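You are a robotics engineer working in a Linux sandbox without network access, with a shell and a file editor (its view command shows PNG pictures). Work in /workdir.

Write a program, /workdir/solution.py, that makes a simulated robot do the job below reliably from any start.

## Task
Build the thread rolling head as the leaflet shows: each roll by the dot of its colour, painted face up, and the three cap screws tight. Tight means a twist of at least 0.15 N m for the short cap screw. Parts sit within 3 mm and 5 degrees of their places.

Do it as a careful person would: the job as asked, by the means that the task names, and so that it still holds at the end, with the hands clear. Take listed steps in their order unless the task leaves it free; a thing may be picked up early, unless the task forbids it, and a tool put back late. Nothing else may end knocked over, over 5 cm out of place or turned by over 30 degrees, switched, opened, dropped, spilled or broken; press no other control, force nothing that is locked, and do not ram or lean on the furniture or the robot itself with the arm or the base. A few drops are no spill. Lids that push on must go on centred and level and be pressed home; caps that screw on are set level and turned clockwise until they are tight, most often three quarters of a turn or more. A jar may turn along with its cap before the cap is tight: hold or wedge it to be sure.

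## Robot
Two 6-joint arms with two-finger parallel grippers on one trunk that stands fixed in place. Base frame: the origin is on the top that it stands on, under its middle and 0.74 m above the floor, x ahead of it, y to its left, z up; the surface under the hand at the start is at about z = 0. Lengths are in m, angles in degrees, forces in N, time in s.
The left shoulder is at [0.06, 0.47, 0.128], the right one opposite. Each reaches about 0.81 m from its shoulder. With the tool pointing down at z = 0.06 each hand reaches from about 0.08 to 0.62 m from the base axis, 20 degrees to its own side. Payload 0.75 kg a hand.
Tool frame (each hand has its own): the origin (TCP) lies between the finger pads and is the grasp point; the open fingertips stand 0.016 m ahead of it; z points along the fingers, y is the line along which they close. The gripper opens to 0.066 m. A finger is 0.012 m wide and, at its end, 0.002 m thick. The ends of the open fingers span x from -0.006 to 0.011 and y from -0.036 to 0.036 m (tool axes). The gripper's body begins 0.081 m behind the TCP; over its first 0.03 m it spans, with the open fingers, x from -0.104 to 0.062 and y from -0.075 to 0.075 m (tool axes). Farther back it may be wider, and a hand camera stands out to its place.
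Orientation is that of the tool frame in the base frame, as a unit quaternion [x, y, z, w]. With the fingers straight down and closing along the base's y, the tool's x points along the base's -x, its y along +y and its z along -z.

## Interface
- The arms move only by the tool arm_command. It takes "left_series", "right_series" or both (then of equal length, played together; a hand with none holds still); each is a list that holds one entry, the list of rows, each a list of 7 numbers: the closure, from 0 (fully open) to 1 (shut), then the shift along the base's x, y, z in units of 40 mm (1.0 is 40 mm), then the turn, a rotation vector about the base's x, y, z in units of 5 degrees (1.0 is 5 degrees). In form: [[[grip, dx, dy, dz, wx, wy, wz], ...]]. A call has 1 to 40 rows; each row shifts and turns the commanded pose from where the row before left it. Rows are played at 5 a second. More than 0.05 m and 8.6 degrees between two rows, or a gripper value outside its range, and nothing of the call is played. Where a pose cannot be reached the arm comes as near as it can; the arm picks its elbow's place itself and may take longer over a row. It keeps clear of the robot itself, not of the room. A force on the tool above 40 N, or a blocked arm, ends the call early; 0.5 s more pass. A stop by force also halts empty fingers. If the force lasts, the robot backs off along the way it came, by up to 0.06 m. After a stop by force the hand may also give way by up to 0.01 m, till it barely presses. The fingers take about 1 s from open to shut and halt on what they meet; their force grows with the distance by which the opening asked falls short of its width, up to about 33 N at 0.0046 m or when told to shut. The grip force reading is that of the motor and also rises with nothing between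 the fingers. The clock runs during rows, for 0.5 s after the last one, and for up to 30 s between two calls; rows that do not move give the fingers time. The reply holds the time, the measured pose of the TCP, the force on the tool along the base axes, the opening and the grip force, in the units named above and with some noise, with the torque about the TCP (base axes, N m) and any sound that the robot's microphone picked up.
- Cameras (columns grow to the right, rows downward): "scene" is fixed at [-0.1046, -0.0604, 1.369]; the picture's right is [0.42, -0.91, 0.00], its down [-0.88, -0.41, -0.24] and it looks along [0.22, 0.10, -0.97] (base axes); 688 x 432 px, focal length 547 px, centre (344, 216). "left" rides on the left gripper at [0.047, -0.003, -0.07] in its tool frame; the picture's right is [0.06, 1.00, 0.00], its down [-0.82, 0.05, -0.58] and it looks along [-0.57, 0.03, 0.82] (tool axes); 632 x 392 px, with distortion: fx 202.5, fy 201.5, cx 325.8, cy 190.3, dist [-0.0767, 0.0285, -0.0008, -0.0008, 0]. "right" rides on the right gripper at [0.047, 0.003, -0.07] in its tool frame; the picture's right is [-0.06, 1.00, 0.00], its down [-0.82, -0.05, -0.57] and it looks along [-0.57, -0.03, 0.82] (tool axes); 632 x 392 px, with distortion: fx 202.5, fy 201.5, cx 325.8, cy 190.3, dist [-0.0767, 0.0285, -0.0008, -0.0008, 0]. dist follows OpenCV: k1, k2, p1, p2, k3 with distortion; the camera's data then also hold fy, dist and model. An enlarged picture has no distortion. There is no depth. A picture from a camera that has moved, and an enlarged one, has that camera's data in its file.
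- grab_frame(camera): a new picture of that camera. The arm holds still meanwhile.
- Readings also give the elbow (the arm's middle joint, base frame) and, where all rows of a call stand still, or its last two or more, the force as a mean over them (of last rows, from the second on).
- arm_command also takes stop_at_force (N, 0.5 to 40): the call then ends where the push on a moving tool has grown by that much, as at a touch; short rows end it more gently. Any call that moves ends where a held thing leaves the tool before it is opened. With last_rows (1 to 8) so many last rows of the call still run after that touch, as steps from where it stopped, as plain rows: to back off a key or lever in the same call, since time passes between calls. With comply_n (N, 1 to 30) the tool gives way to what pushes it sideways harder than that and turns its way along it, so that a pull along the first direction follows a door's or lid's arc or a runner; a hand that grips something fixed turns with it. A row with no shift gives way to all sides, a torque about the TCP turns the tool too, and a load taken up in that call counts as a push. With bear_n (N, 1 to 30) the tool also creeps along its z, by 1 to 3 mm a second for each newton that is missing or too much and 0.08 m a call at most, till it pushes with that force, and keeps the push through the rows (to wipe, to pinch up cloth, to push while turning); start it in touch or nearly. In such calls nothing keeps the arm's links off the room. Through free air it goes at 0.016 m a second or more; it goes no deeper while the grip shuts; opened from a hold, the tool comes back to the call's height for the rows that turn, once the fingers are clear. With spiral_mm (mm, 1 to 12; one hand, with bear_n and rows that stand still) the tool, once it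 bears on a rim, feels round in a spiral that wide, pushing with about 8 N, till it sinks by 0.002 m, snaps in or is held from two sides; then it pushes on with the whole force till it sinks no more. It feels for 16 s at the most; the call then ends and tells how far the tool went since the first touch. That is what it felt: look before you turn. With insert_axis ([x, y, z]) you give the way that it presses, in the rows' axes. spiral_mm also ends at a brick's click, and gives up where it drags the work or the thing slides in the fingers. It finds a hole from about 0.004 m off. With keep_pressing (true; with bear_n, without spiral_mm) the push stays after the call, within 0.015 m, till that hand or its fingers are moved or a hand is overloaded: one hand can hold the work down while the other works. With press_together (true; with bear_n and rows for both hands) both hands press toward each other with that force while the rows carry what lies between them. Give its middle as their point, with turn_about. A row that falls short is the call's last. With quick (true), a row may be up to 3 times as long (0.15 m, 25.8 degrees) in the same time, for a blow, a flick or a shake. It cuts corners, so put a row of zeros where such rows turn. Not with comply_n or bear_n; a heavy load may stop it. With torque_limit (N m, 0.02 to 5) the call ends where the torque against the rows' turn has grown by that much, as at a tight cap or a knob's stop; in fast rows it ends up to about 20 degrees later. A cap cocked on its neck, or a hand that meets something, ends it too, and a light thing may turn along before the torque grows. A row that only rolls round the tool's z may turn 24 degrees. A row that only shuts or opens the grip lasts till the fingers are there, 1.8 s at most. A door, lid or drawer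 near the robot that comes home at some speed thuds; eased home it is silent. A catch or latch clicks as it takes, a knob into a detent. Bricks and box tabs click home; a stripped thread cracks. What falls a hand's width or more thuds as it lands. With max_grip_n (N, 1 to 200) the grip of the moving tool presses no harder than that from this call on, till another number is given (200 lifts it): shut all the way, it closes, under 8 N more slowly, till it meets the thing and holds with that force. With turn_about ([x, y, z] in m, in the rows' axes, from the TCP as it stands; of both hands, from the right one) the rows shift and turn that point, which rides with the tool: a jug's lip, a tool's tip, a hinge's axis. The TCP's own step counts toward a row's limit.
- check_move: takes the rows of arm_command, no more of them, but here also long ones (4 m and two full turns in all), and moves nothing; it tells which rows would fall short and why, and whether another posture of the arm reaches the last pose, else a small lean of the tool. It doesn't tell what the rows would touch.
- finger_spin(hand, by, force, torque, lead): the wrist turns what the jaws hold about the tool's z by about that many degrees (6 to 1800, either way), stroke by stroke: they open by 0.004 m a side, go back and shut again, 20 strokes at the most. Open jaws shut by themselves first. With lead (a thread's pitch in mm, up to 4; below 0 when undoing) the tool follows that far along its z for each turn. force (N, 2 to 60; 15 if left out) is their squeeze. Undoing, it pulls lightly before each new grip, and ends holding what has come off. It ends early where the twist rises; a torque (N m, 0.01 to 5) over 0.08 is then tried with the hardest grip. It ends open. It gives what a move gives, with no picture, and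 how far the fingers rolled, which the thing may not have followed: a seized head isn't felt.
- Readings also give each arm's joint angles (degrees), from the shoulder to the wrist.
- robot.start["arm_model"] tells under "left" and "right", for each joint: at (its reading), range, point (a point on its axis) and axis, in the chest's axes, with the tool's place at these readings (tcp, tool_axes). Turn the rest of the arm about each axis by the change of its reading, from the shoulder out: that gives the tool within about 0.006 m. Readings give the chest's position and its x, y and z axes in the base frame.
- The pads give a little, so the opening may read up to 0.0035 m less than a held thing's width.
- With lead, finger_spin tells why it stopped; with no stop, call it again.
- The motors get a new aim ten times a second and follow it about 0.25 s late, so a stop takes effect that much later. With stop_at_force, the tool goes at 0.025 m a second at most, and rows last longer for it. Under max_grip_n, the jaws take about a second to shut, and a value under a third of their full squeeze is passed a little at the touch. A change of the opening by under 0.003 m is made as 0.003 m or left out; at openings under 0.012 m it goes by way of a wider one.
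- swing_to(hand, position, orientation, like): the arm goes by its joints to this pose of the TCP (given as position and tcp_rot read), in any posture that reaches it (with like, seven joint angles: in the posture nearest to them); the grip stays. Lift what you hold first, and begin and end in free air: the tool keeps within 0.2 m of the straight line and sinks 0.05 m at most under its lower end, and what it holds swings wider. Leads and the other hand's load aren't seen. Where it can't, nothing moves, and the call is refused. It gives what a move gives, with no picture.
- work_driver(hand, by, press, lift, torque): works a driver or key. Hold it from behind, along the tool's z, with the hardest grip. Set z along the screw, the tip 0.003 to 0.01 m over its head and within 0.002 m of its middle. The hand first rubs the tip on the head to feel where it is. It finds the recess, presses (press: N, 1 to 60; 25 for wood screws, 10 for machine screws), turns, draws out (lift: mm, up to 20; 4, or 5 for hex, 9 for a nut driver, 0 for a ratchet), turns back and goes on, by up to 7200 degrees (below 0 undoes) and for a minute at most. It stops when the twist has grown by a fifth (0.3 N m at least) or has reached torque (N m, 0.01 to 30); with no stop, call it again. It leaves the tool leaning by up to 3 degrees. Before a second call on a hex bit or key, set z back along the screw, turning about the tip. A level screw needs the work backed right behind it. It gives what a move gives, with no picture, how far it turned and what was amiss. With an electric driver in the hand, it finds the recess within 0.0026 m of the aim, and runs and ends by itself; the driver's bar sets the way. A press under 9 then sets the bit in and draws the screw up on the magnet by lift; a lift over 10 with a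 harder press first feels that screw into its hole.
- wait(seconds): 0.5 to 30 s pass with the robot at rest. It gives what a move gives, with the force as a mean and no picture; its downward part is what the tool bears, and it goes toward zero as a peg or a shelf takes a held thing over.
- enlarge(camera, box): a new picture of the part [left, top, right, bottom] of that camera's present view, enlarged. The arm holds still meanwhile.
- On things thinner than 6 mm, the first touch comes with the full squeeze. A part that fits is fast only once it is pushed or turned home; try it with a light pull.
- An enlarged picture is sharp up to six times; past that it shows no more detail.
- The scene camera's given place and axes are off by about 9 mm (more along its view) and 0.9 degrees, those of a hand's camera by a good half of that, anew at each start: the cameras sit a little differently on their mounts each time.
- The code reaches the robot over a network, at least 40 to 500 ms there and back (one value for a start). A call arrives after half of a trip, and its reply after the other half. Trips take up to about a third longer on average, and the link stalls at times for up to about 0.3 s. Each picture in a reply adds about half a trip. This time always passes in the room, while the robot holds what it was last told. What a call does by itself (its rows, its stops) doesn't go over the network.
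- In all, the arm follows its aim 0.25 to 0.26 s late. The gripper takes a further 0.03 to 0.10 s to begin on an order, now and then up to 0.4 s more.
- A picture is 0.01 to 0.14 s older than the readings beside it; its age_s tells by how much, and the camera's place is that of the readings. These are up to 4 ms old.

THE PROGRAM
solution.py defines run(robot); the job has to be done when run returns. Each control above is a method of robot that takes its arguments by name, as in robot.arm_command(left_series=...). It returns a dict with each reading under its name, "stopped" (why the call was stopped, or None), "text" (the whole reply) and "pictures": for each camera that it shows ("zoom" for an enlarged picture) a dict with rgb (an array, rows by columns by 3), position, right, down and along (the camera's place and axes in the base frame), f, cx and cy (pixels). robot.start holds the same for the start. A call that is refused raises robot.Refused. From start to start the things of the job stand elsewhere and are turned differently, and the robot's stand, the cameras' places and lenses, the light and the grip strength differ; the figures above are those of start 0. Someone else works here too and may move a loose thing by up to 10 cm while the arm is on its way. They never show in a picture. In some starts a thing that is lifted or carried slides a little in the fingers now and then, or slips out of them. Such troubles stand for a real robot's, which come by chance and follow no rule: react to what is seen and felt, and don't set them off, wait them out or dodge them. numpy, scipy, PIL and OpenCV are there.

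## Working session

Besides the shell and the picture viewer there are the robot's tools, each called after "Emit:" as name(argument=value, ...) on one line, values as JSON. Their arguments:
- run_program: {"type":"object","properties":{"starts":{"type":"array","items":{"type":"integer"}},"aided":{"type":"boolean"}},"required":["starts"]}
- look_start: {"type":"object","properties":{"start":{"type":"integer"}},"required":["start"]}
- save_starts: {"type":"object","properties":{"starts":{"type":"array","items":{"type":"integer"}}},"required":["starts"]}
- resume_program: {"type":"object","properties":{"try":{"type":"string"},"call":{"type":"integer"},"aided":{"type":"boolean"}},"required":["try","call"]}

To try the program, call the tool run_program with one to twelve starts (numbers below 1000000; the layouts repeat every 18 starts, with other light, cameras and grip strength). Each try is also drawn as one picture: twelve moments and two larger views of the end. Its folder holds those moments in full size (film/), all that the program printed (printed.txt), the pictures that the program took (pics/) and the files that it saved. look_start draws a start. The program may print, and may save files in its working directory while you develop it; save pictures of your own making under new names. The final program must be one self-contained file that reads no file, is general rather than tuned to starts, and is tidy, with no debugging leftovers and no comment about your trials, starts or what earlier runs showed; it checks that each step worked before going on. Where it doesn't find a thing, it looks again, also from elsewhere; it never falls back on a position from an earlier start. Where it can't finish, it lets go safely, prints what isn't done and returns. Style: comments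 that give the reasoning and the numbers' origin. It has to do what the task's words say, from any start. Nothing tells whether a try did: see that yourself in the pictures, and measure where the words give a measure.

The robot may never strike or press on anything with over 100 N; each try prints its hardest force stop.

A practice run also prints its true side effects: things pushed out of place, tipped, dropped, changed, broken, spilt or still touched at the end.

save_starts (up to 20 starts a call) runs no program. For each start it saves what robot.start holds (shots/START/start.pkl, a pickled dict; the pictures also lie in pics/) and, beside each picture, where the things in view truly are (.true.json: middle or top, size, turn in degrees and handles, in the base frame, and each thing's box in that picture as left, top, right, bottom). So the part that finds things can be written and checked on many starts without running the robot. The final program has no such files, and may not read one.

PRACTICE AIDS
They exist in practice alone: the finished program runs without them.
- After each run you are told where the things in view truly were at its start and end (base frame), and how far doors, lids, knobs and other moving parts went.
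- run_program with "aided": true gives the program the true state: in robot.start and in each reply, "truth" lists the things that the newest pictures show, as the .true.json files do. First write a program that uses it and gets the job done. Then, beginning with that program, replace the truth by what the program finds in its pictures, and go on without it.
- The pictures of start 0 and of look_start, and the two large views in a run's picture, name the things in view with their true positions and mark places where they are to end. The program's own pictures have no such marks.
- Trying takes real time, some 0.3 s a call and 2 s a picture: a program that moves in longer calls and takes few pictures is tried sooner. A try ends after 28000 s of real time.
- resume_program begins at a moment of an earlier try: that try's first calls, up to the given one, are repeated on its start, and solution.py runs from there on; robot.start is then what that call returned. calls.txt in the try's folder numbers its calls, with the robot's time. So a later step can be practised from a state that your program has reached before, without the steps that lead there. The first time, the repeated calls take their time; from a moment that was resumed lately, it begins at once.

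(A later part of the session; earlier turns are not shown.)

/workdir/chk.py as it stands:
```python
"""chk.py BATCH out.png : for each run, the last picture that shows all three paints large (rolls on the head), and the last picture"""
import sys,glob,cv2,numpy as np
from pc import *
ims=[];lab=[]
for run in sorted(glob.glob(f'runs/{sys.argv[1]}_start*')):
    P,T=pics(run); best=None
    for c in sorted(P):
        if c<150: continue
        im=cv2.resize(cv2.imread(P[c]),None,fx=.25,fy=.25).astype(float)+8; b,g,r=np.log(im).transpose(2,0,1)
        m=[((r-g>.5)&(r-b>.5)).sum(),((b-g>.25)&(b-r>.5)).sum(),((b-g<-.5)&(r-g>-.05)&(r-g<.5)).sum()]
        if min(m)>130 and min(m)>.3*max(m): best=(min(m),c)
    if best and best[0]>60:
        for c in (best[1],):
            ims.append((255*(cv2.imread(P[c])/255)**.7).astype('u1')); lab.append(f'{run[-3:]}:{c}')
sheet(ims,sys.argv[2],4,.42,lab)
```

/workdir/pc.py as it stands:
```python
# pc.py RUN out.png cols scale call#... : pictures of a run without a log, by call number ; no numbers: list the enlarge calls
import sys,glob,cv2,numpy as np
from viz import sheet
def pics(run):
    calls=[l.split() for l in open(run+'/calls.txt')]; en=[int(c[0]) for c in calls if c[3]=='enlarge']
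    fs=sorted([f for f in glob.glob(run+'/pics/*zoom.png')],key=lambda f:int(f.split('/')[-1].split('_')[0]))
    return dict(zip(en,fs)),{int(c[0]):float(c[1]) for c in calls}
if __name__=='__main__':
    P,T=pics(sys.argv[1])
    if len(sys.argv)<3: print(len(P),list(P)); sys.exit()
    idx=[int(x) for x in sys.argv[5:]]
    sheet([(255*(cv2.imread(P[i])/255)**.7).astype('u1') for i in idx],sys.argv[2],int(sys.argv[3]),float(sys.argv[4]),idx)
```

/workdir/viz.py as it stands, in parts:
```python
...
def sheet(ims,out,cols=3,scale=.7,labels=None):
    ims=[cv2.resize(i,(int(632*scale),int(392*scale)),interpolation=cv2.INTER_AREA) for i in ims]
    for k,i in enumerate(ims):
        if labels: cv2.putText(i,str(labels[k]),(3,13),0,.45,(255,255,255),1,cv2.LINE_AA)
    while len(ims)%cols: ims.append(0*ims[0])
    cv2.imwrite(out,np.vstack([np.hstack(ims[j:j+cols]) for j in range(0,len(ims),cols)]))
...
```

Emit:
run_program(starts=[135,136,137,138,139,140,141,142,143,144,145,146])

```text
start 135: the program ran to its end; ended at 1480 s after 815 calls; force stops 0; side effects: none; picture: runs/033_start135/film.png
truly, at the start (base frame, m): rolling head body middle [0.261, -0.01, 0.035], turned -81.0 degrees; roll spindle middle [0.403, 0.169, 0.036], turned -108.0 degrees; bronze thrust ring middle [0.269, 0.146, 0.004], turned -113.0 degrees; red thread roll middle [0.309, -0.315, 0.013], turned 10.0 degrees; roll spindle middle [0.39, 0.127, 0.036], turned -108.0 degrees; bronze thrust ring middle [0.401, 0.362, 0.004], turned -9.0 degrees; yellow thread roll middle [0.101, -0.27, 0.013], turned -14.0 degrees; roll spindle middle [0.376, 0.085, 0.036], turned -108.0 degrees; bronze thrust ring middle [0.237, 0.402, 0.004], turned 147.0 degrees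; blue thread roll middle [0.154, 0.018, 0.013], turned -98.0 degrees; front plate middle [0.053, 0.312, 0.011], turned -86.0 degrees; short cap screw middle [0.202, -0.109, 0.005], turned -166.0 degrees; short cap screw middle [0.36, -0.121, 0.005], turned 149.0 degrees; short cap screw middle [0.314, -0.228, 0.005], turned -73.0 degrees; yellow hex key middle [0.423, -0.161, 0.065], turned 1.0 degrees; job card middle [0.61, -0.42, 0.0], turned -85.0 degrees
truly, at the end (base frame, m): rolling head body middle [0.261, -0.01, 0.035], turned -81.0 degrees; roll spindle middle [0.279, -0.031, 0.052], turned -107.0 degrees; bronze thrust ring middle [0.271, 0.016, 0.038], turned -69.0 degrees; red thread roll middle [0.233, -0.015, 0.056], turned 64.0 degrees; roll spindle middle [0.233, -0.015, 0.052], turned -109.0 degrees; bronze thrust ring middle [0.233, -0.014, 0.038], turned -91.0 degrees; yellow thread roll middle [0.271, 0.016, 0.056], turned -111.0 degrees; roll spindle middle [0.271, 0.016, 0.052], turned -65.0 degrees; bronze thrust ring middle [0.279, -0.031, 0.038], turned -128.0 degrees; blue thread roll middle [0.279, -0.031, 0.056], turned 152.0 degrees; front plate middle [0.256, -0.005, 0.08], turned 40.0 degrees; short cap screw middle [0.245, -0.052, 0.071], turned -65.0 degrees; short cap screw middle [0.232, 0.025, 0.071], turned -6.0 degrees; short cap screw middle [0.305, -0.002, 0.071], turned -112.0 degrees; yellow hex key middle [0.423, -0.161, 0.065], turned 1.0 degrees; job card middle [0.61, -0.42, 0.0], turned -85.0 degrees
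Trouble: the fingers missed the ring
Screw 1 is tight, at a twist of 0.21 N m.
Screw 2 is tight, at a twist of 0.23 N m.
Screw 3 is tight, at a twist of 0.21 N m.
The head is built and its screws are tight.

start 136: the program ran to its end; ended at 1265 s after 677 calls; force stops 0; side effects: none; picture: runs/033_start136/film.png
truly, at the start (base frame, m): rolling head body middle [0.256, 0.09, 0.035], turned -70.0 degrees; roll spindle middle [0.463, 0.148, 0.036], turned -81.0 degrees; bronze thrust ring middle [0.16, 0.231, 0.004], turned 30.0 degrees; red thread roll middle [0.138, 0.0, 0.013], turned -10.0 degrees; roll spindle middle [0.47, 0.105, 0.036], turned -81.0 degrees; bronze thrust ring middle [0.277, 0.217, 0.004], turned -98.0 degrees; yellow thread roll middle [0.212, -0.259, 0.013], turned 74.0 degrees; roll spindle middle [0.477, 0.061, 0.036], turned -81.0 degrees; bronze thrust ring middle [0.209, 0.451, 0.004], turned 10.0 degrees; blue thread roll middle [0.251, -0.105, 0.013], turned 119.0 degrees; front plate middle [0.414, 0.38, 0.011], turned -24.0 degrees; short cap screw middle [0.36, 0.076, 0.005], turned 82.0 degrees; short cap screw middle [0.305, -0.204, 0.005], turned 58.0 degrees; short cap screw middle [0.229, -0.171, 0.005], turned 15.0 degrees; yellow hex key middle [0.37, -0.196, 0.065], turned 0.0 degrees; screw block middle [0.37, -0.13, 0.028], turned -90.0 degrees
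truly, at the end (base frame, m): rolling head body middle [0.256, 0.09, 0.035], turned -70.0 degrees; roll spindle middle [0.23, 0.08, 0.052], turned -100.0 degrees; bronze thrust ring middle [0.23, 0.08, 0.038], turned 51.0 degrees; red thread roll middle [0.23, 0.08, 0.056], turned -51.0 degrees; roll spindle middle [0.278, 0.072, 0.052], turned -145.0 degrees; bronze thrust ring middle [0.261, 0.117, 0.038], turned -78.0 degrees; yellow thread roll middle [0.261, 0.117, 0.056], turned 18.0 degrees; roll spindle middle [0.261, 0.117, 0.052], turned -129.0 degrees; bronze thrust ring middle [0.278, 0.072, 0.038], turned -16.0 degrees; blue thread roll middle [0.278, 0.071, 0.056], turned -161.0 degrees; front plate middle [0.263, 0.092, 0.08], turned -70.0 degrees; short cap screw middle [0.221, 0.118, 0.071], turned 45.0 degrees; short cap screw middle [0.298, 0.105, 0.071], turned -88.0 degrees; short cap screw middle [0.248, 0.045, 0.071], turned -78.0 degrees; yellow hex key middle [0.37, -0.196, 0.065], turned 0.0 degrees; screw block middle [0.37, -0.13, 0.028], turned -90.0 degrees
Screw 1 is tight, at a twist of 0.29 N m.
Screw 2 is tight, at a twist of 0.29 N m.
Screw 3 is tight, at a twist of 0.29 N m.
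The head is built and its screws are tight.

start 137: the program ran to its end; ended at 1666 s after 746 calls; force stops 1, the hardest at 40 N; side effects: none; picture: runs/033_start137/film.png
truly, at the start (base frame, m): rolling head body middle [0.152, 0.111, 0.035], turned -46.0 degrees; roll spindle middle [0.318, 0.212, 0.036], turned -104.0 degrees; bronze thrust ring middle [0.428, 0.15, 0.004], turned 122.0 degrees; red thread roll middle [0.201, -0.193, 0.013], turned 98.0 degrees; roll spindle middle [0.308, 0.169, 0.036], turned -104.0 degrees; bronze thrust ring middle [0.425, 0.212, 0.004], turned -22.0 degrees; yellow thread roll middle [0.259, -0.1, 0.013], turned -80.0 degrees; roll spindle middle [0.297, 0.126, 0.036], turned -104.0 degrees; bronze thrust ring middle [0.409, 0.077, 0.004], turned 125.0 degrees; blue thread roll middle [0.174, -0.06, 0.013], turned 3.0 degrees; front plate middle [0.259, 0.38, 0.011], turned -130.0 degrees; short cap screw middle [0.312, -0.02, 0.005], turned -29.0 degrees; short cap screw middle [0.449, -0.06, 0.005], turned -29.0 degrees; short cap screw middle [0.204, -0.117, 0.005], turned 37.0 degrees; yellow hex key middle [0.37, -0.196, 0.065], turned 0.0 degrees; screw block middle [0.37, -0.13, 0.028], turned -90.0 degrees
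truly, at the end (base frame, m): rolling head body middle [0.194, 0.12, 0.035], turned -40.0 degrees; roll spindle middle [0.185, 0.146, 0.052], turned -55.0 degrees; bronze thrust ring middle [0.222, 0.115, 0.038], turned 80.0 degrees; red thread roll middle [0.177, 0.099, 0.056], turned 103.0 degrees; roll spindle middle [0.222, 0.115, 0.052], turned -131.0 degrees; bronze thrust ring middle [0.185, 0.146, 0.038], turned 13.0 degrees; yellow thread roll middle [0.185, 0.146, 0.056], turned -77.0 degrees; roll spindle middle [0.176, 0.099, 0.052], turned -85.0 degrees; bronze thrust ring middle [0.176, 0.099, 0.038], turned 74.0 degrees; blue thread roll middle [0.222, 0.115, 0.056], turned -143.0 degrees; front plate middle [0.197, 0.113, 0.08], turned -160.0 degrees; short cap screw middle [0.209, 0.078, 0.071], turned -15.0 degrees; short cap screw middle [0.224, 0.155, 0.071], turned -58.0 degrees; short cap screw middle [0.15, 0.128, 0.071], turned 64.0 degrees; yellow hex key middle [0.37, -0.196, 0.065], turned 0.0 degrees; spindle block middle [0.308, 0.169, 0.011], turned -104.0 degrees
Trouble: the left arm was stopped: stopped in row 4 (left hand): the force on the tool passed its limit at 40 N (the readings are from after the stop); the commanded pose is now the measured one
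Screw 1 is tight, at a twist of 0.29 N m.
Screw 2 is tight, at a twist of 0.28 N m.
Screw 3 is tight, at a twist of 0.25 N m.
The head is built and its screws are tight.

start 138: the program ran to its end; ended at 1475 s after 707 calls; force stops 0; side effects: none; picture: runs/033_start138/film.png
truly, at the start (base frame, m): rolling head body middle [0.265, 0.076, 0.035], turned -99.0 degrees; roll spindle middle [0.456, 0.184, 0.036], turned -103.0 degrees; bronze thrust ring middle [0.181, 0.408, 0.004], turned 22.0 degrees; red thread roll middle [0.164, -0.057, 0.013], turned 27.0 degrees; roll spindle middle [0.446, 0.141, 0.036], turned -103.0 degrees; bronze thrust ring middle [0.324, 0.183, 0.004], turned 11.0 degrees; yellow thread roll middle [0.281, -0.24, 0.013], turned -24.0 degrees; roll spindle middle [0.436, 0.098, 0.036], turned -103.0 degrees; bronze thrust ring middle [0.362, 0.314, 0.004], turned 72.0 degrees; blue thread roll middle [0.16, 0.034, 0.013], turned 80.0 degrees; front plate middle [0.51, 0.387, 0.011], turned 51.0 degrees; short cap screw middle [0.448, -0.004, 0.005], turned -66.0 degrees; short cap screw middle [0.387, -0.1, 0.019], turned -94.0 degrees; short cap screw middle [0.461, -0.156, 0.005], turned -143.0 degrees; yellow hex key middle [0.381, -0.188, 0.065], turned -4.0 degrees; spindle block middle [0.446, 0.141, 0.011], turned -103.0 degrees
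truly, at the end (base frame, m): rolling head body middle [0.265, 0.076, 0.035], turned -99.0 degrees; roll spindle middle [0.283, 0.098, 0.052], turned -129.0 degrees; bronze thrust ring middle [0.276, 0.049, 0.038], turned -18.0 degrees; red thread roll middle [0.238, 0.08, 0.056], turned 78.0 degrees; roll spindle middle [0.238, 0.08, 0.052], turned 156.0 degrees; bronze thrust ring middle [0.283, 0.098, 0.038], turned 2.0 degrees; yellow thread roll middle [0.284, 0.098, 0.056], turned -62.0 degrees; roll spindle middle [0.276, 0.05, 0.052], turned -99.0 degrees; bronze thrust ring middle [0.238, 0.08, 0.038], turned 18.0 degrees; blue thread roll middle [0.276, 0.049, 0.056], turned 101.0 degrees; front plate middle [0.264, 0.083, 0.08], turned 21.0 degrees; short cap screw middle [0.249, 0.118, 0.071], turned 7.0 degrees; short cap screw middle [0.237, 0.041, 0.071], turned 2.0 degrees; short cap screw middle [0.31, 0.068, 0.071], turned -55.0 degrees; yellow hex key middle [0.381, -0.188, 0.065], turned -4.0 degrees
Screw 1 is tight, at a twist of 0.25 N m.
Screw 2 is tight, at a twist of 0.23 N m.
Screw 3 is tight, at a twist of 0.25 N m.
The head is built and its screws are tight.

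start 139: the program ran to its end; ended at 1569 s after 768 calls; force stops 0; side effects: none; picture: runs/033_start139/film.png
truly, at the start (base frame, m): rolling head body middle [0.244, 0.086, 0.035], turned -97.0 degrees; roll spindle middle [0.45, 0.256, 0.036], turned -112.0 degrees; bronze thrust ring middle [0.229, 0.393, 0.004], turned -173.0 degrees; red thread roll middle [0.189, -0.104, 0.013], turned 158.0 degrees; roll spindle middle [0.433, 0.215, 0.036], turned -112.0 degrees; bronze thrust ring middle [0.368, 0.075, 0.004], turned -85.0 degrees; yellow thread roll middle [0.237, -0.221, 0.013], turned 57.0 degrees; roll spindle middle [0.416, 0.174, 0.036], turned -112.0 degrees; bronze thrust ring middle [0.281, 0.263, 0.004], turned 76.0 degrees; blue thread roll middle [0.226, -0.024, 0.013], turned -75.0 degrees; front plate middle [0.295, 0.52, 0.011], turned 21.0 degrees; short cap screw middle [0.462, -0.071, 0.005], turned -4.0 degrees; short cap screw middle [0.432, -0.018, 0.005], turned 94.0 degrees; short cap screw middle [0.448, -0.241, 0.005], turned -10.0 degrees; yellow hex key middle [0.35, -0.201, 0.065], turned -2.0 degrees; spindle block middle [0.433, 0.215, 0.011], turned -112.0 degrees
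truly, at the end (base frame, m): rolling head body middle [0.244, 0.087, 0.035], turned -98.0 degrees; roll spindle middle [0.262, 0.109, 0.052], turned -143.0 degrees; bronze thrust ring middle [0.217, 0.091, 0.038], turned 104.0 degrees; red thread roll middle [0.217, 0.09, 0.056], turned -180.0 degrees; roll spindle middle [0.217, 0.091, 0.052], turned 157.0 degrees; bronze thrust ring middle [0.255, 0.061, 0.038], turned -110.0 degrees; yellow thread roll middle [0.262, 0.11, 0.056], turned 109.0 degrees; roll spindle middle [0.255, 0.061, 0.052], turned -83.0 degrees; bronze thrust ring middle [0.262, 0.109, 0.038], turned 53.0 degrees; blue thread roll middle [0.255, 0.061, 0.056], turned 22.0 degrees; front plate middle [0.242, 0.094, 0.08], turned 22.0 degrees; short cap screw middle [0.216, 0.052, 0.071], turned -76.0 degrees; short cap screw middle [0.289, 0.08, 0.071], turned -107.0 degrees; short cap screw middle [0.228, 0.129, 0.071], turned -88.0 degrees; yellow hex key middle [0.35, -0.201, 0.065], turned -2.0 degrees; spindle block middle [0.433, 0.215, 0.011], turned -112.0 degrees
Trouble: the fingers missed the ring
Screw 1 is tight, at a twist of 0.29 N m.
Screw 2 is tight, at a twist of 0.29 N m.
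Screw 3 is tight, at a twist of 0.28 N m.
The head is built and its screws are tight.

start 140: the program ran to its end; ended at 1483 s after 695 calls; force stops 0; side effects: none; picture: runs/033_start140/film.png
truly, at the start (base frame, m): rolling head body middle [0.266, 0.051, 0.035], turned -91.0 degrees; roll spindle middle [0.329, 0.248, 0.036], turned -92.0 degrees; bronze thrust ring middle [0.176, 0.256, 0.004], turned -154.0 degrees; red thread roll middle [0.254, -0.145, 0.013], turned -64.0 degrees; roll spindle middle [0.328, 0.204, 0.036], turned -92.0 degrees; bronze thrust ring middle [0.092, 0.289, 0.004], turned 24.0 degrees; yellow thread roll middle [0.148, -0.1, 0.013], turned 147.0 degrees; roll spindle middle [0.326, 0.16, 0.036], turned -92.0 degrees; bronze thrust ring middle [0.264, 0.348, 0.004], turned -11.0 degrees; blue thread roll middle [0.229, -0.056, 0.013], turned 126.0 degrees; front plate middle [0.386, 0.374, 0.011], turned -180.0 degrees; short cap screw middle [0.425, 0.126, 0.005], turned 2.0 degrees; short cap screw middle [0.38, 0.028, 0.005], turned -27.0 degrees; short cap screw middle [0.493, -0.022, 0.005], turned -12.0 degrees; yellow hex key middle [0.37, -0.196, 0.065], turned 0.0 degrees; spindle block middle [0.328, 0.204, 0.011], turned -92.0 degrees
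truly, at the end (base frame, m): rolling head body middle [0.265, 0.052, 0.035], turned -91.0 degrees; roll spindle middle [0.237, 0.052, 0.052], turned -121.0 degrees; red thread roll middle [0.237, 0.053, 0.056], turned -48.0 degrees; roll spindle middle [0.28, 0.076, 0.052], turned -61.0 degrees; yellow thread roll middle [0.28, 0.076, 0.056], turned 162.0 degrees; roll spindle middle [0.279, 0.028, 0.052], turned -31.0 degrees; bronze thrust ring middle [0.237, 0.052, 0.038], turned -41.0 degrees; blue thread roll middle [0.279, 0.028, 0.056], turned 66.0 degrees; front plate middle [0.261, 0.059, 0.08], turned 29.0 degrees; short cap screw middle [0.31, 0.051, 0.071], turned -4.0 degrees; short cap screw middle [0.243, 0.091, 0.071], turned -25.0 degrees; short cap screw middle [0.242, 0.013, 0.071], turned -65.0 degrees; yellow hex key middle [0.37, -0.196, 0.065], turned 0.0 degrees; spindle block middle [0.328, 0.204, 0.011], turned -92.0 degrees
Screw 1 is tight, at a twist of 0.24 N m.
Screw 2 is tight, at a twist of 0.25 N m.
Screw 3 is tight, at a twist of 0.25 N m.
The head is built and its screws are tight.

start 141: the program ran to its end; ended at 1567 s after 786 calls; force stops 0; side effects: none; picture: runs/033_start141/film.png
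truly, at the start (base frame, m): rolling head body middle [0.213, 0.102, 0.035], turned 104.0 degrees; roll spindle middle [0.359, 0.157, 0.036], turned -108.0 degrees; bronze thrust ring middle [0.458, -0.025, 0.004], turned 22.0 degrees; red thread roll middle [0.186, -0.065, 0.013], turned -2.0 degrees; roll spindle middle [0.346, 0.115, 0.036], turned -108.0 degrees; bronze thrust ring middle [0.274, 0.362, 0.004], turned -119.0 degrees; yellow thread roll middle [0.138, -0.161, 0.013], turned 13.0 degrees; roll spindle middle [0.332, 0.073, 0.036], turned -108.0 degrees; bronze thrust ring middle [0.509, 0.176, 0.004], turned -38.0 degrees; blue thread roll middle [0.305, -0.051, 0.013], turned -73.0 degrees; front plate middle [0.402, 0.4, 0.011], turned -49.0 degrees; short cap screw middle [0.391, 0.002, 0.005], turned -149.0 degrees; short cap screw middle [0.209, -0.135, 0.005], turned -60.0 degrees; short cap screw middle [0.37, -0.152, 0.019], turned -90.0 degrees; yellow hex key middle [0.37, -0.196, 0.065], turned 0.0 degrees; spindle block middle [0.346, 0.115, 0.011], turned -108.0 degrees
truly, at the end (base frame, m): rolling head body middle [0.213, 0.102, 0.035], turned 104.0 degrees; roll spindle middle [0.194, 0.122, 0.052], turned -164.0 degrees; bronze thrust ring middle [0.194, 0.122, 0.038], turned 22.0 degrees; red thread roll middle [0.24, 0.109, 0.056], turned 68.0 degrees; roll spindle middle [0.205, 0.075, 0.052], turned -76.0 degrees; bronze thrust ring middle [0.241, 0.109, 0.038], turned -150.0 degrees; yellow thread roll middle [0.205, 0.076, 0.056], turned 28.0 degrees; roll spindle middle [0.24, 0.109, 0.052], turned -121.0 degrees; bronze thrust ring middle [0.206, 0.075, 0.038], turned -118.0 degrees; blue thread roll middle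 [0.193, 0.122, 0.056], turned -179.0 degrees; front plate middle [0.218, 0.096, 0.08], turned -136.0 degrees; short cap screw middle [0.226, 0.146, 0.071], turned -47.0 degrees; short cap screw middle [0.169, 0.091, 0.071], turned -110.0 degrees; short cap screw middle [0.244, 0.07, 0.071], turned 42.0 degrees; yellow hex key middle [0.37, -0.196, 0.065], turned 0.0 degrees
Screw 1 is tight, at a twist of 0.23 N m.
Screw 2 is tight, at a twist of 0.24 N m.
Screw 3 is tight, at a twist of 0.22 N m.
The head is built and its screws are tight.

start 142: the program ran to its end; ended at 1739 s after 802 calls; force stops 0; side effects: none; picture: runs/033_start142/film.png
truly, at the start (base frame, m): rolling head body middle [0.253, 0.061, 0.035], turned -92.0 degrees; roll spindle middle [0.451, 0.125, 0.036], turned -93.0 degrees; bronze thrust ring middle [0.246, 0.297, 0.004], turned -21.0 degrees; red thread roll middle [0.17, -0.054, 0.013], turned 114.0 degrees; roll spindle middle [0.448, 0.081, 0.036], turned -93.0 degrees; bronze thrust ring middle [0.249, 0.176, 0.004], turned -135.0 degrees; yellow thread roll middle [0.398, -0.29, 0.013], turned -146.0 degrees; roll spindle middle [0.446, 0.038, 0.036], turned -93.0 degrees; bronze thrust ring middle [0.137, 0.342, 0.004], turned 47.0 degrees; blue thread roll middle [0.269, -0.045, 0.013], turned -77.0 degrees; front plate middle [0.402, 0.281, 0.011], turned -168.0 degrees; short cap screw middle [0.357, 0.003, 0.005], turned 156.0 degrees; short cap screw middle [0.442, -0.043, 0.005], turned 44.0 degrees; short cap screw middle [0.205, -0.113, 0.005], turned -138.0 degrees; yellow hex key middle [0.37, -0.196, 0.065], turned 0.0 degrees; screw block middle [0.37, -0.13, 0.028], turned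 -90.0 degrees
truly, at the end (base frame, m): rolling head body middle [0.253, 0.061, 0.035], turned -92.0 degrees; roll spindle middle [0.268, 0.084, 0.052], turned -138.0 degrees; bronze thrust ring middle [0.225, 0.062, 0.038], turned -52.0 degrees; red thread roll middle [0.225, 0.062, 0.056], turned -172.0 degrees; roll spindle middle [0.266, 0.036, 0.052], turned -34.0 degrees; bronze thrust ring middle [0.268, 0.085, 0.038], turned -137.0 degrees; yellow thread roll middle [0.269, 0.084, 0.056], turned -147.0 degrees; roll spindle middle [0.225, 0.062, 0.052], turned -122.0 degrees; bronze thrust ring middle [0.266, 0.036, 0.038], turned 120.0 degrees; blue thread roll middle [0.266, 0.036, 0.056], turned -20.0 degrees; front plate middle [0.249, 0.053, 0.08], turned 147.0 degrees; short cap screw middle [0.229, 0.023, 0.071], turned -34.0 degrees; short cap screw middle [0.298, 0.059, 0.071], turned -111.0 degrees; short cap screw middle [0.232, 0.101, 0.071], turned -62.0 degrees; yellow hex key middle [0.37, -0.196, 0.065], turned 0.0 degrees
Screw 1 is tight, at a twist of 0.21 N m.
Screw 2 is tight, at a twist of 0.19 N m.
Screw 3 is tight, at a twist of 0.18 N m.
The head is built and its screws are tight.

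start 143: the program ran to its end; ended at 1696 s after 789 calls; force stops 0; side effects: none; picture: runs/033_start143/film.png
truly, at the start (base frame, m): rolling head body middle [0.265, 0.064, 0.035], turned 101.0 degrees; roll spindle middle [0.408, 0.21, 0.036], turned -88.0 degrees; bronze thrust ring middle [0.216, 0.287, 0.004], turned -48.0 degrees; red thread roll middle [0.188, -0.134, 0.013], turned -5.0 degrees; roll spindle middle [0.409, 0.166, 0.036], turned -88.0 degrees; bronze thrust ring middle [0.245, 0.184, 0.004], turned -121.0 degrees; yellow thread roll middle [0.245, -0.191, 0.013], turned -175.0 degrees; roll spindle middle [0.41, 0.122, 0.036], turned -88.0 degrees; bronze thrust ring middle [0.307, 0.386, 0.004], turned 88.0 degrees; blue thread roll middle [0.223, -0.044, 0.013], turned -124.0 degrees; front plate middle [0.314, 0.488, 0.011], turned -33.0 degrees; short cap screw middle [0.385, 0.024, 0.005], turned 85.0 degrees; short cap screw middle [0.471, -0.116, 0.005], turned 21.0 degrees; short cap screw middle [0.457, -0.161, 0.005], turned -64.0 degrees; yellow hex key middle [0.37, -0.196, 0.065], turned 0.0 degrees; spindle block middle [0.409, 0.166, 0.011], turned -88.0 degrees
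truly, at the end (base frame, m): rolling head body middle [0.265, 0.064, 0.035], turned 101.0 degrees; roll spindle middle [0.247, 0.085, 0.052], turned -169.0 degrees; bronze thrust ring middle [0.247, 0.085, 0.038], turned -109.0 degrees; red thread roll middle [0.293, 0.07, 0.056], turned 35.0 degrees; roll spindle middle [0.256, 0.038, 0.052], turned -79.0 degrees; bronze thrust ring middle [0.256, 0.038, 0.038], turned -111.0 degrees; yellow thread roll middle [0.256, 0.038, 0.056], turned -164.0 degrees; roll spindle middle [0.293, 0.069, 0.052], turned -125.0 degrees; bronze thrust ring middle [0.293, 0.069, 0.038], turned 41.0 degrees; blue thread roll middle [0.247, 0.085, 0.056], turned -37.0 degrees; front plate middle [0.27, 0.058, 0.08], turned -139.0 degrees; short cap screw middle [0.295, 0.03, 0.071], turned -36.0 degrees; short cap screw middle [0.28, 0.107, 0.071], turned -111.0 degrees; short cap screw middle [0.221, 0.056, 0.071], turned -98.0 degrees; yellow hex key middle [0.37, -0.196, 0.065], turned 0.0 degrees; spindle block middle [0.409, 0.166, 0.011], turned -88.0 degrees
Screw 1 is tight, at a twist of 0.23 N m.
Screw 2 is tight, at a twist of 0.21 N m.
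Screw 3 is tight, at a twist of 0.23 N m.
The head is built and its screws are tight.

start 144: the program ran to its end; ended at 1438 s after 814 calls; force stops 0; side effects: none; picture: runs/033_start144/film.png
truly, at the start (base frame, m): rolling head body middle [0.316, 0.064, 0.035], turned -87.0 degrees; roll spindle middle [0.425, 0.147, 0.036], turned -51.0 degrees; bronze thrust ring middle [0.194, 0.411, 0.004], turned -166.0 degrees; red thread roll middle [0.209, -0.097, 0.013], turned 80.0 degrees; roll spindle middle [0.452, 0.113, 0.036], turned -51.0 degrees; bronze thrust ring middle [0.491, 0.362, 0.004], turned -26.0 degrees; yellow thread roll middle [0.102, -0.143, 0.013], turned 123.0 degrees; roll spindle middle [0.48, 0.078, 0.036], turned -51.0 degrees; bronze thrust ring middle [0.33, 0.168, 0.004], turned 162.0 degrees; blue thread roll middle [0.329, -0.054, 0.013], turned 168.0 degrees; front plate middle [0.349, 0.452, 0.011], turned -18.0 degrees; short cap screw middle [0.411, -0.061, 0.019], turned -71.0 degrees; short cap screw middle [0.426, -0.103, 0.019], turned -71.0 degrees; short cap screw middle [0.333, -0.179, 0.005], turned -47.0 degrees; yellow hex key middle [0.454, -0.187, 0.065], turned 19.0 degrees; screw block middle [0.433, -0.124, 0.028], turned -71.0 degrees
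truly, at the end (base frame, m): rolling head body middle [0.316, 0.064, 0.035], turned -87.0 degrees; roll spindle middle [0.329, 0.089, 0.052], turned -27.0 degrees; bronze thrust ring middle [0.332, 0.04, 0.038], turned -120.0 degrees; red thread roll middle [0.288, 0.062, 0.056], turned 112.0 degrees; roll spindle middle [0.288, 0.062, 0.052], turned -56.0 degrees; yellow thread roll middle [0.329, 0.089, 0.056], turned 66.0 degrees; roll spindle middle [0.332, 0.04, 0.052], turned -71.0 degrees; bronze thrust ring middle [0.329, 0.089, 0.038], turned 159.0 degrees; blue thread roll middle [0.332, 0.04, 0.056], turned -144.0 degrees; front plate middle [0.324, 0.064, 0.08], turned -87.0 degrees; short cap screw middle [0.296, 0.024, 0.071], turned -73.0 degrees; short cap screw middle [0.361, 0.066, 0.071], turned -11.0 degrees; short cap screw middle [0.291, 0.101, 0.071], turned -166.0 degrees; yellow hex key middle [0.454, -0.187, 0.065], turned 19.0 degrees
Trouble: the fingers missed the ring
Screw 1 is tight, at a twist of 0.20 N m.
Screw 2 is tight, at a twist of 0.18 N m.
Screw 3 is tight, at a twist of 0.20 N m.
The head is built and its screws are tight.

start 145: the program ran to its end; ended at 1498 s after 767 calls; force stops 0; side effects: none; picture: runs/033_start145/film.png
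truly, at the start (base frame, m): rolling head body middle [0.201, 0.254, 0.035], turned -133.0 degrees; roll spindle middle [0.347, 0.21, 0.036], turned -94.0 degrees; bronze thrust ring middle [0.373, 0.063, 0.004], turned -23.0 degrees; red thread roll middle [0.136, -0.07, 0.013], turned -174.0 degrees; roll spindle middle [0.344, 0.166, 0.036], turned -94.0 degrees; bronze thrust ring middle [0.278, 0.059, 0.004], turned 90.0 degrees; yellow thread roll middle [0.387, -0.224, 0.013], turned 101.0 degrees; roll spindle middle [0.341, 0.122, 0.036], turned -94.0 degrees; bronze thrust ring middle [0.249, 0.141, 0.004], turned 20.0 degrees; blue thread roll middle [0.174, 0.02, 0.013], turned -128.0 degrees; front plate middle [0.275, 0.428, 0.011], turned 158.0 degrees; short cap screw middle [0.446, 0.04, 0.005], turned -40.0 degrees; short cap screw middle [0.364, -0.007, 0.005], turned 132.0 degrees; short cap screw middle [0.46, -0.143, 0.005], turned -12.0 degrees; yellow hex key middle [0.313, -0.203, 0.065], turned 4.0 degrees; screw block middle [0.308, -0.137, 0.028], turned -86.0 degrees
truly, at the end (base frame, m): rolling head body middle [0.201, 0.254, 0.035], turned -133.0 degrees; roll spindle middle [0.181, 0.273, 0.052], turned -165.0 degrees; bronze thrust ring middle [0.195, 0.226, 0.038], turned -7.0 degrees; red thread roll middle [0.181, 0.272, 0.056], turned 68.0 degrees; roll spindle middle [0.228, 0.262, 0.052], turned -118.0 degrees; bronze thrust ring middle [0.181, 0.273, 0.038], turned 60.0 degrees; yellow thread roll middle [0.228, 0.262, 0.056], turned 89.0 degrees; roll spindle middle [0.195, 0.226, 0.052], turned -75.0 degrees; bronze thrust ring middle [0.228, 0.262, 0.038], turned 52.0 degrees; blue thread roll middle [0.195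, 0.226, 0.056], turned -112.0 degrees; front plate middle [0.194, 0.251, 0.08], turned 108.0 degrees; short cap screw middle [0.234, 0.223, 0.071], turned -90.0 degrees; short cap screw middle [0.158, 0.241, 0.071], turned -88.0 degrees; short cap screw middle [0.211, 0.298, 0.071], turned -31.0 degrees; yellow hex key middle [0.313, -0.203, 0.065], turned 4.0 degrees; spindle block middle [0.344, 0.166, 0.011], turned -94.0 degrees
Screw 1 is tight, at a twist of 0.24 N m.
Screw 2 is tight, at a twist of 0.26 N m.
Screw 3 is tight, at a twist of 0.23 N m.
The head is built and its screws are tight.

start 146: the program ran to its end; ended at 1522 s after 780 calls; force stops 0; side effects: none; picture: runs/033_start146/film.png
truly, at the start (base frame, m): rolling head body middle [0.176, 0.084, 0.035], turned -132.0 degrees; roll spindle middle [0.317, 0.24, 0.036], turned -102.0 degrees; bronze thrust ring middle [0.255, 0.496, 0.004], turned -108.0 degrees; red thread roll middle [0.128, -0.227, 0.013], turned 156.0 degrees; roll spindle middle [0.308, 0.197, 0.036], turned -102.0 degrees; bronze thrust ring middle [0.385, 0.301, 0.004], turned -57.0 degrees; yellow thread roll middle [0.333, -0.298, 0.013], turned -156.0 degrees; roll spindle middle [0.299, 0.154, 0.036], turned -102.0 degrees; bronze thrust ring middle [0.141, 0.281, 0.004], turned 177.0 degrees; blue thread roll middle [0.135, -0.066, 0.013], turned -24.0 degrees; front plate middle [0.435, 0.403, 0.011], turned -31.0 degrees; short cap screw middle [0.174, -0.128, 0.005], turned 80.0 degrees; short cap screw middle [0.279, -0.097, 0.005], turned -92.0 degrees; short cap screw middle [0.319, -0.146, 0.005], turned -58.0 degrees; yellow hex key middle [0.373, -0.1, 0.065], turned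 1.0 degrees; screw block middle [0.373, -0.034, 0.028], turned -89.0 degrees
truly, at the end (base frame, m): rolling head body middle [0.203, 0.071, 0.035], turned -131.0 degrees; roll spindle middle [0.198, 0.044, 0.052], turned -71.0 degrees; bronze thrust ring middle [0.182, 0.09, 0.038], turned 151.0 degrees; red thread roll middle [0.182, 0.09, 0.056], turned 100.0 degrees; roll spindle middle [0.182, 0.09, 0.052], turned -160.0 degrees; bronze thrust ring middle [0.23, 0.081, 0.038], turned -83.0 degrees; yellow thread roll middle [0.23, 0.081, 0.056], turned -123.0 degrees; roll spindle middle [0.23, 0.081, 0.052], turned -116.0 degrees; bronze thrust ring middle [0.198, 0.044, 0.038], turned -165.0 degrees; blue thread roll middle [0.198, 0.044, 0.056], turned 9.0 degrees; front plate middle [0.21, 0.067, 0.08], turned -131.0 degrees; short cap screw middle [0.161, 0.057, 0.071], turned -77.0 degrees; short cap screw middle [0.211, 0.116, 0.071], turned -30.0 degrees; short cap screw middle [0.237, 0.042, 0.071], turned -14.0 degrees; spindle block middle [0.308, 0.197, 0.011], turned -102.0 degrees; yellow hex key middle [0.373, -0.1, 0.065], turned 1.0 degrees
Trouble: the plate is not where it was
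Screw 1 is tight, at a twist of 0.28 N m.
Screw 2 is tight, at a twist of 0.28 N m.
Screw 3 is tight, at a twist of 0.26 N m.
The head is built and its screws are tight.
```

```bash
cd /workdir; cmp solution.py final_033.py && echo same; python3 chk.py 033 v/b.png; python3 - <<'EOF'
from pc import *
run='runs/033_start137'; P,T=pics(run)
waits=[int(l.split()[0]) for l in open(run+'/calls.txt') if l.split()[3]=='wait']
print(waits); w=waits[0]
print(''.join(open(run+'/calls.txt').readlines()[w-16:w+3]))
cs=[c for c in P if c<w][-3:]+[c for c in P if c>w][:9:3]
sheet([(255*(cv2.imread(P[c])/255)**.7).astype('u1') for c in cs],'v/a.png',3,.6,cs)
EOF
```

```text
same
[349, 357, 742, 745]
334 696.9 s arm_command
335 699.2 s arm_command
336 701.4 s arm_command
337 703.1 s arm_command
338 705.9 s arm_command
339 710.7 s arm_command
340 711.2 s enlarge
341 711.9 s enlarge
342 714.1 s arm_command
343 716.6 s arm_command
344 717.1 s enlarge
345 719.7 s arm_command
346 722.5 s arm_command
347 724.6 s arm_command
348 726.2 s arm_command
349 728.2 s wait
350 731.1 s arm_command
351 736.8 s arm_command
352 737.2 s enlarge
```

View /workdir/v/a.png

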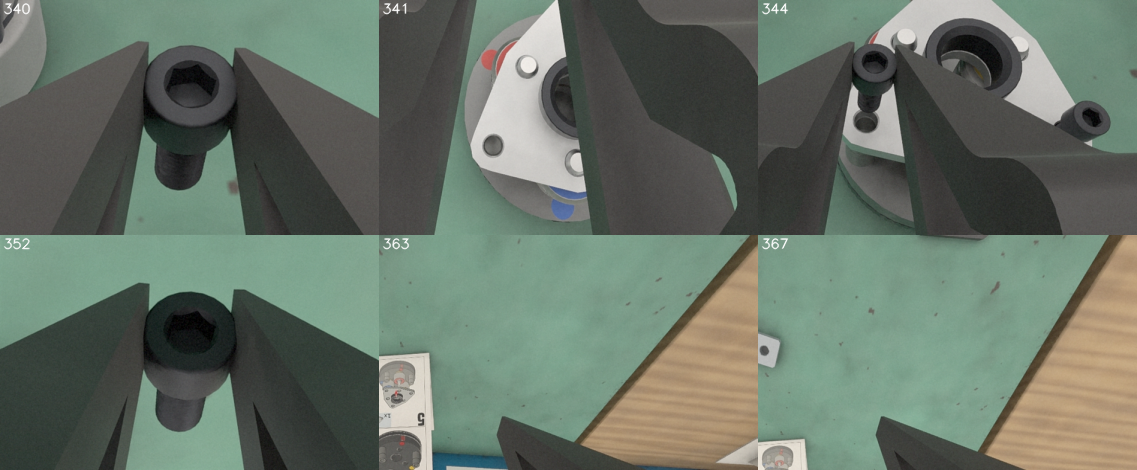

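View /workdir/v/b.png

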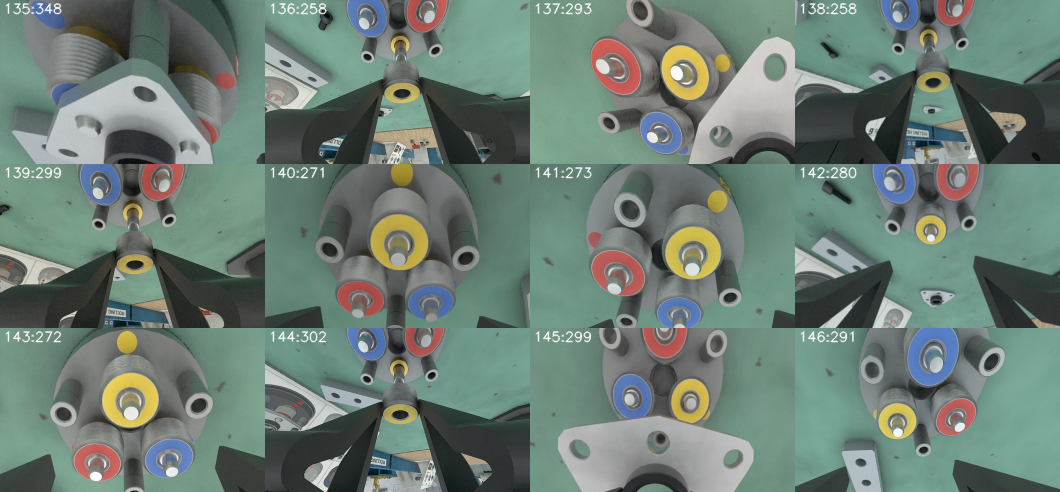

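```bash
cd /workdir && cmp solution.py final_033.py && echo identical && python3 -m py_compile solution.py && echo compiles && wc -l solution.py && grep -nE "open\(|\.pkl|truth|np\.save|imwrite|pickle|np\.load" solution.py | head; grep -niE "start [0-9]+|trial|earlier run|batch" solution.py | head; sed -n 1,60p solution.py; ls
```

```text
identical
compiles
2458 solution.py
1108:        trials = []
1114:                trials += [(scores[k], boss, R[possible][k]) for k in np.argsort(-scores)[:2]]
1115:        for _, boss, turned in sorted(trials, key=lambda trial: -trial[0])[:5]:
"""Builds the thread rolling head as its leaflet shows: the three spindles, a ring on each, each roll
by the dot of its colour with its paint up, the plate, and three cap screws turned tight.

The arms lie millimetres and degrees off their readings, so each is first calibrated on pictures of
the head's body. Everything is then located by fitting its outline to the hand cameras' pictures,
again right before it is touched. A small planner picks the arm, the grip and the way for each part,
with a stop on the bench where one grip will not do. Every step is checked by the fingers' opening
and by a picture; after any trouble the hands get clear, the bench is surveyed anew, and the work goes
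on from what is seen. The leaflet names no tool for the screws, and the fingers turn them.
"""
import itertools
from contextlib import suppress
from functools import cached_property

import cv2
import numpy as np
from scipy.optimize import least_squares
from scipy.spatial import ConvexHull
from scipy.spatial.transform import Rotation

# Lengths are in m and angles in rad throughout; MM and DEG only make numbers readable.
MM = 0.001
DEG = np.pi / 180
EX, EY, EZ = np.eye(3)
SPINS = np.arange(24) * 15 * DEG


class Trouble(Exception):
    """A step did not work; the caller may look again and repeat it."""


# ---------------------------------------------------------------- small geometry

def unit(v):
    v = np.asarray(v, float)
    return v / np.maximum(np.linalg.norm(v, axis=-1, keepdims=True), 1e-12)


def length(v):
    return np.linalg.norm(v, axis=-1)


def wrap(a):
    return (a + np.pi) % (2 * np.pi) - np.pi


def turn(v):
    """Rotation matrix of a rotation vector."""
    return Rotation.from_rotvec(v).as_matrix()


def rotvec(R):
    return Rotation.from_matrix(R).as_rotvec()


def about(axis, angle):
    """Rotation matrices about one axis, for an angle or an array of angles."""
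    return turn(np.multiply.outer(np.ravel(angle), axis)).reshape(np.shape(angle) + (3, 3))


__pycache__
a1.py
a10.py
a11.py
a12.py
a13.py
a14.py
a15.py
a16.py
a17.py
a18.py
a19.py
a2.py
a3.py
a4.py
a5.py
a6.py
a7.py
a8.py
a9.py
bm.py
bm2.py
build.sh
chk.py
dev.py
doc.txt
dr.sh
e1.py
e2.py
e3.py
e4.py
e5.py
e6.py
ev.py
final.sh
final_029.py
final_031.py
final_032.py
final_033.py
fs.py
hs.py
kk.py
lib.py
ln.py
ln2.py
lt.py
m_cal.py
m_chk.py
m_col.py
m_drop.py
m_drop_old.py
m_job.py
m_mot.py
m_ramp.py
m_res.py
m_sur.py
m_tq.py
meas.py
mo.py
mo2.py
mo3.py
mo4.py
mo5.py
mo6.py
mo7.py
mont.py
nl.py
nl2.py
off.py
off2.py
pc.py
pics
pl.py
pv.py
replay.py
rs.py
runs
shots
sl.py
solution.py
src
src_017
src_023
src_026
src_027
src_028
src_029
src_030
src_031
src_032
src_033
start0
sub.py
t1.py
t10.py
t11.py
t12.py
t13.py
t14.py
t15.py
t16.py
t17.py
t18.py
t19.py
t2.py
t20.py
t21.py
t22.py
t23.py
t24.py
t25.py
t3.py
t4.py
t5.py
t6.py
t7.py
t7b.py
t8.py
t9.py
t9b.py
t9c.py
tp.py
tp2.py
tq.py
tq2.py
tw.py
tw2.py
v
vis0.py
viz.py
```

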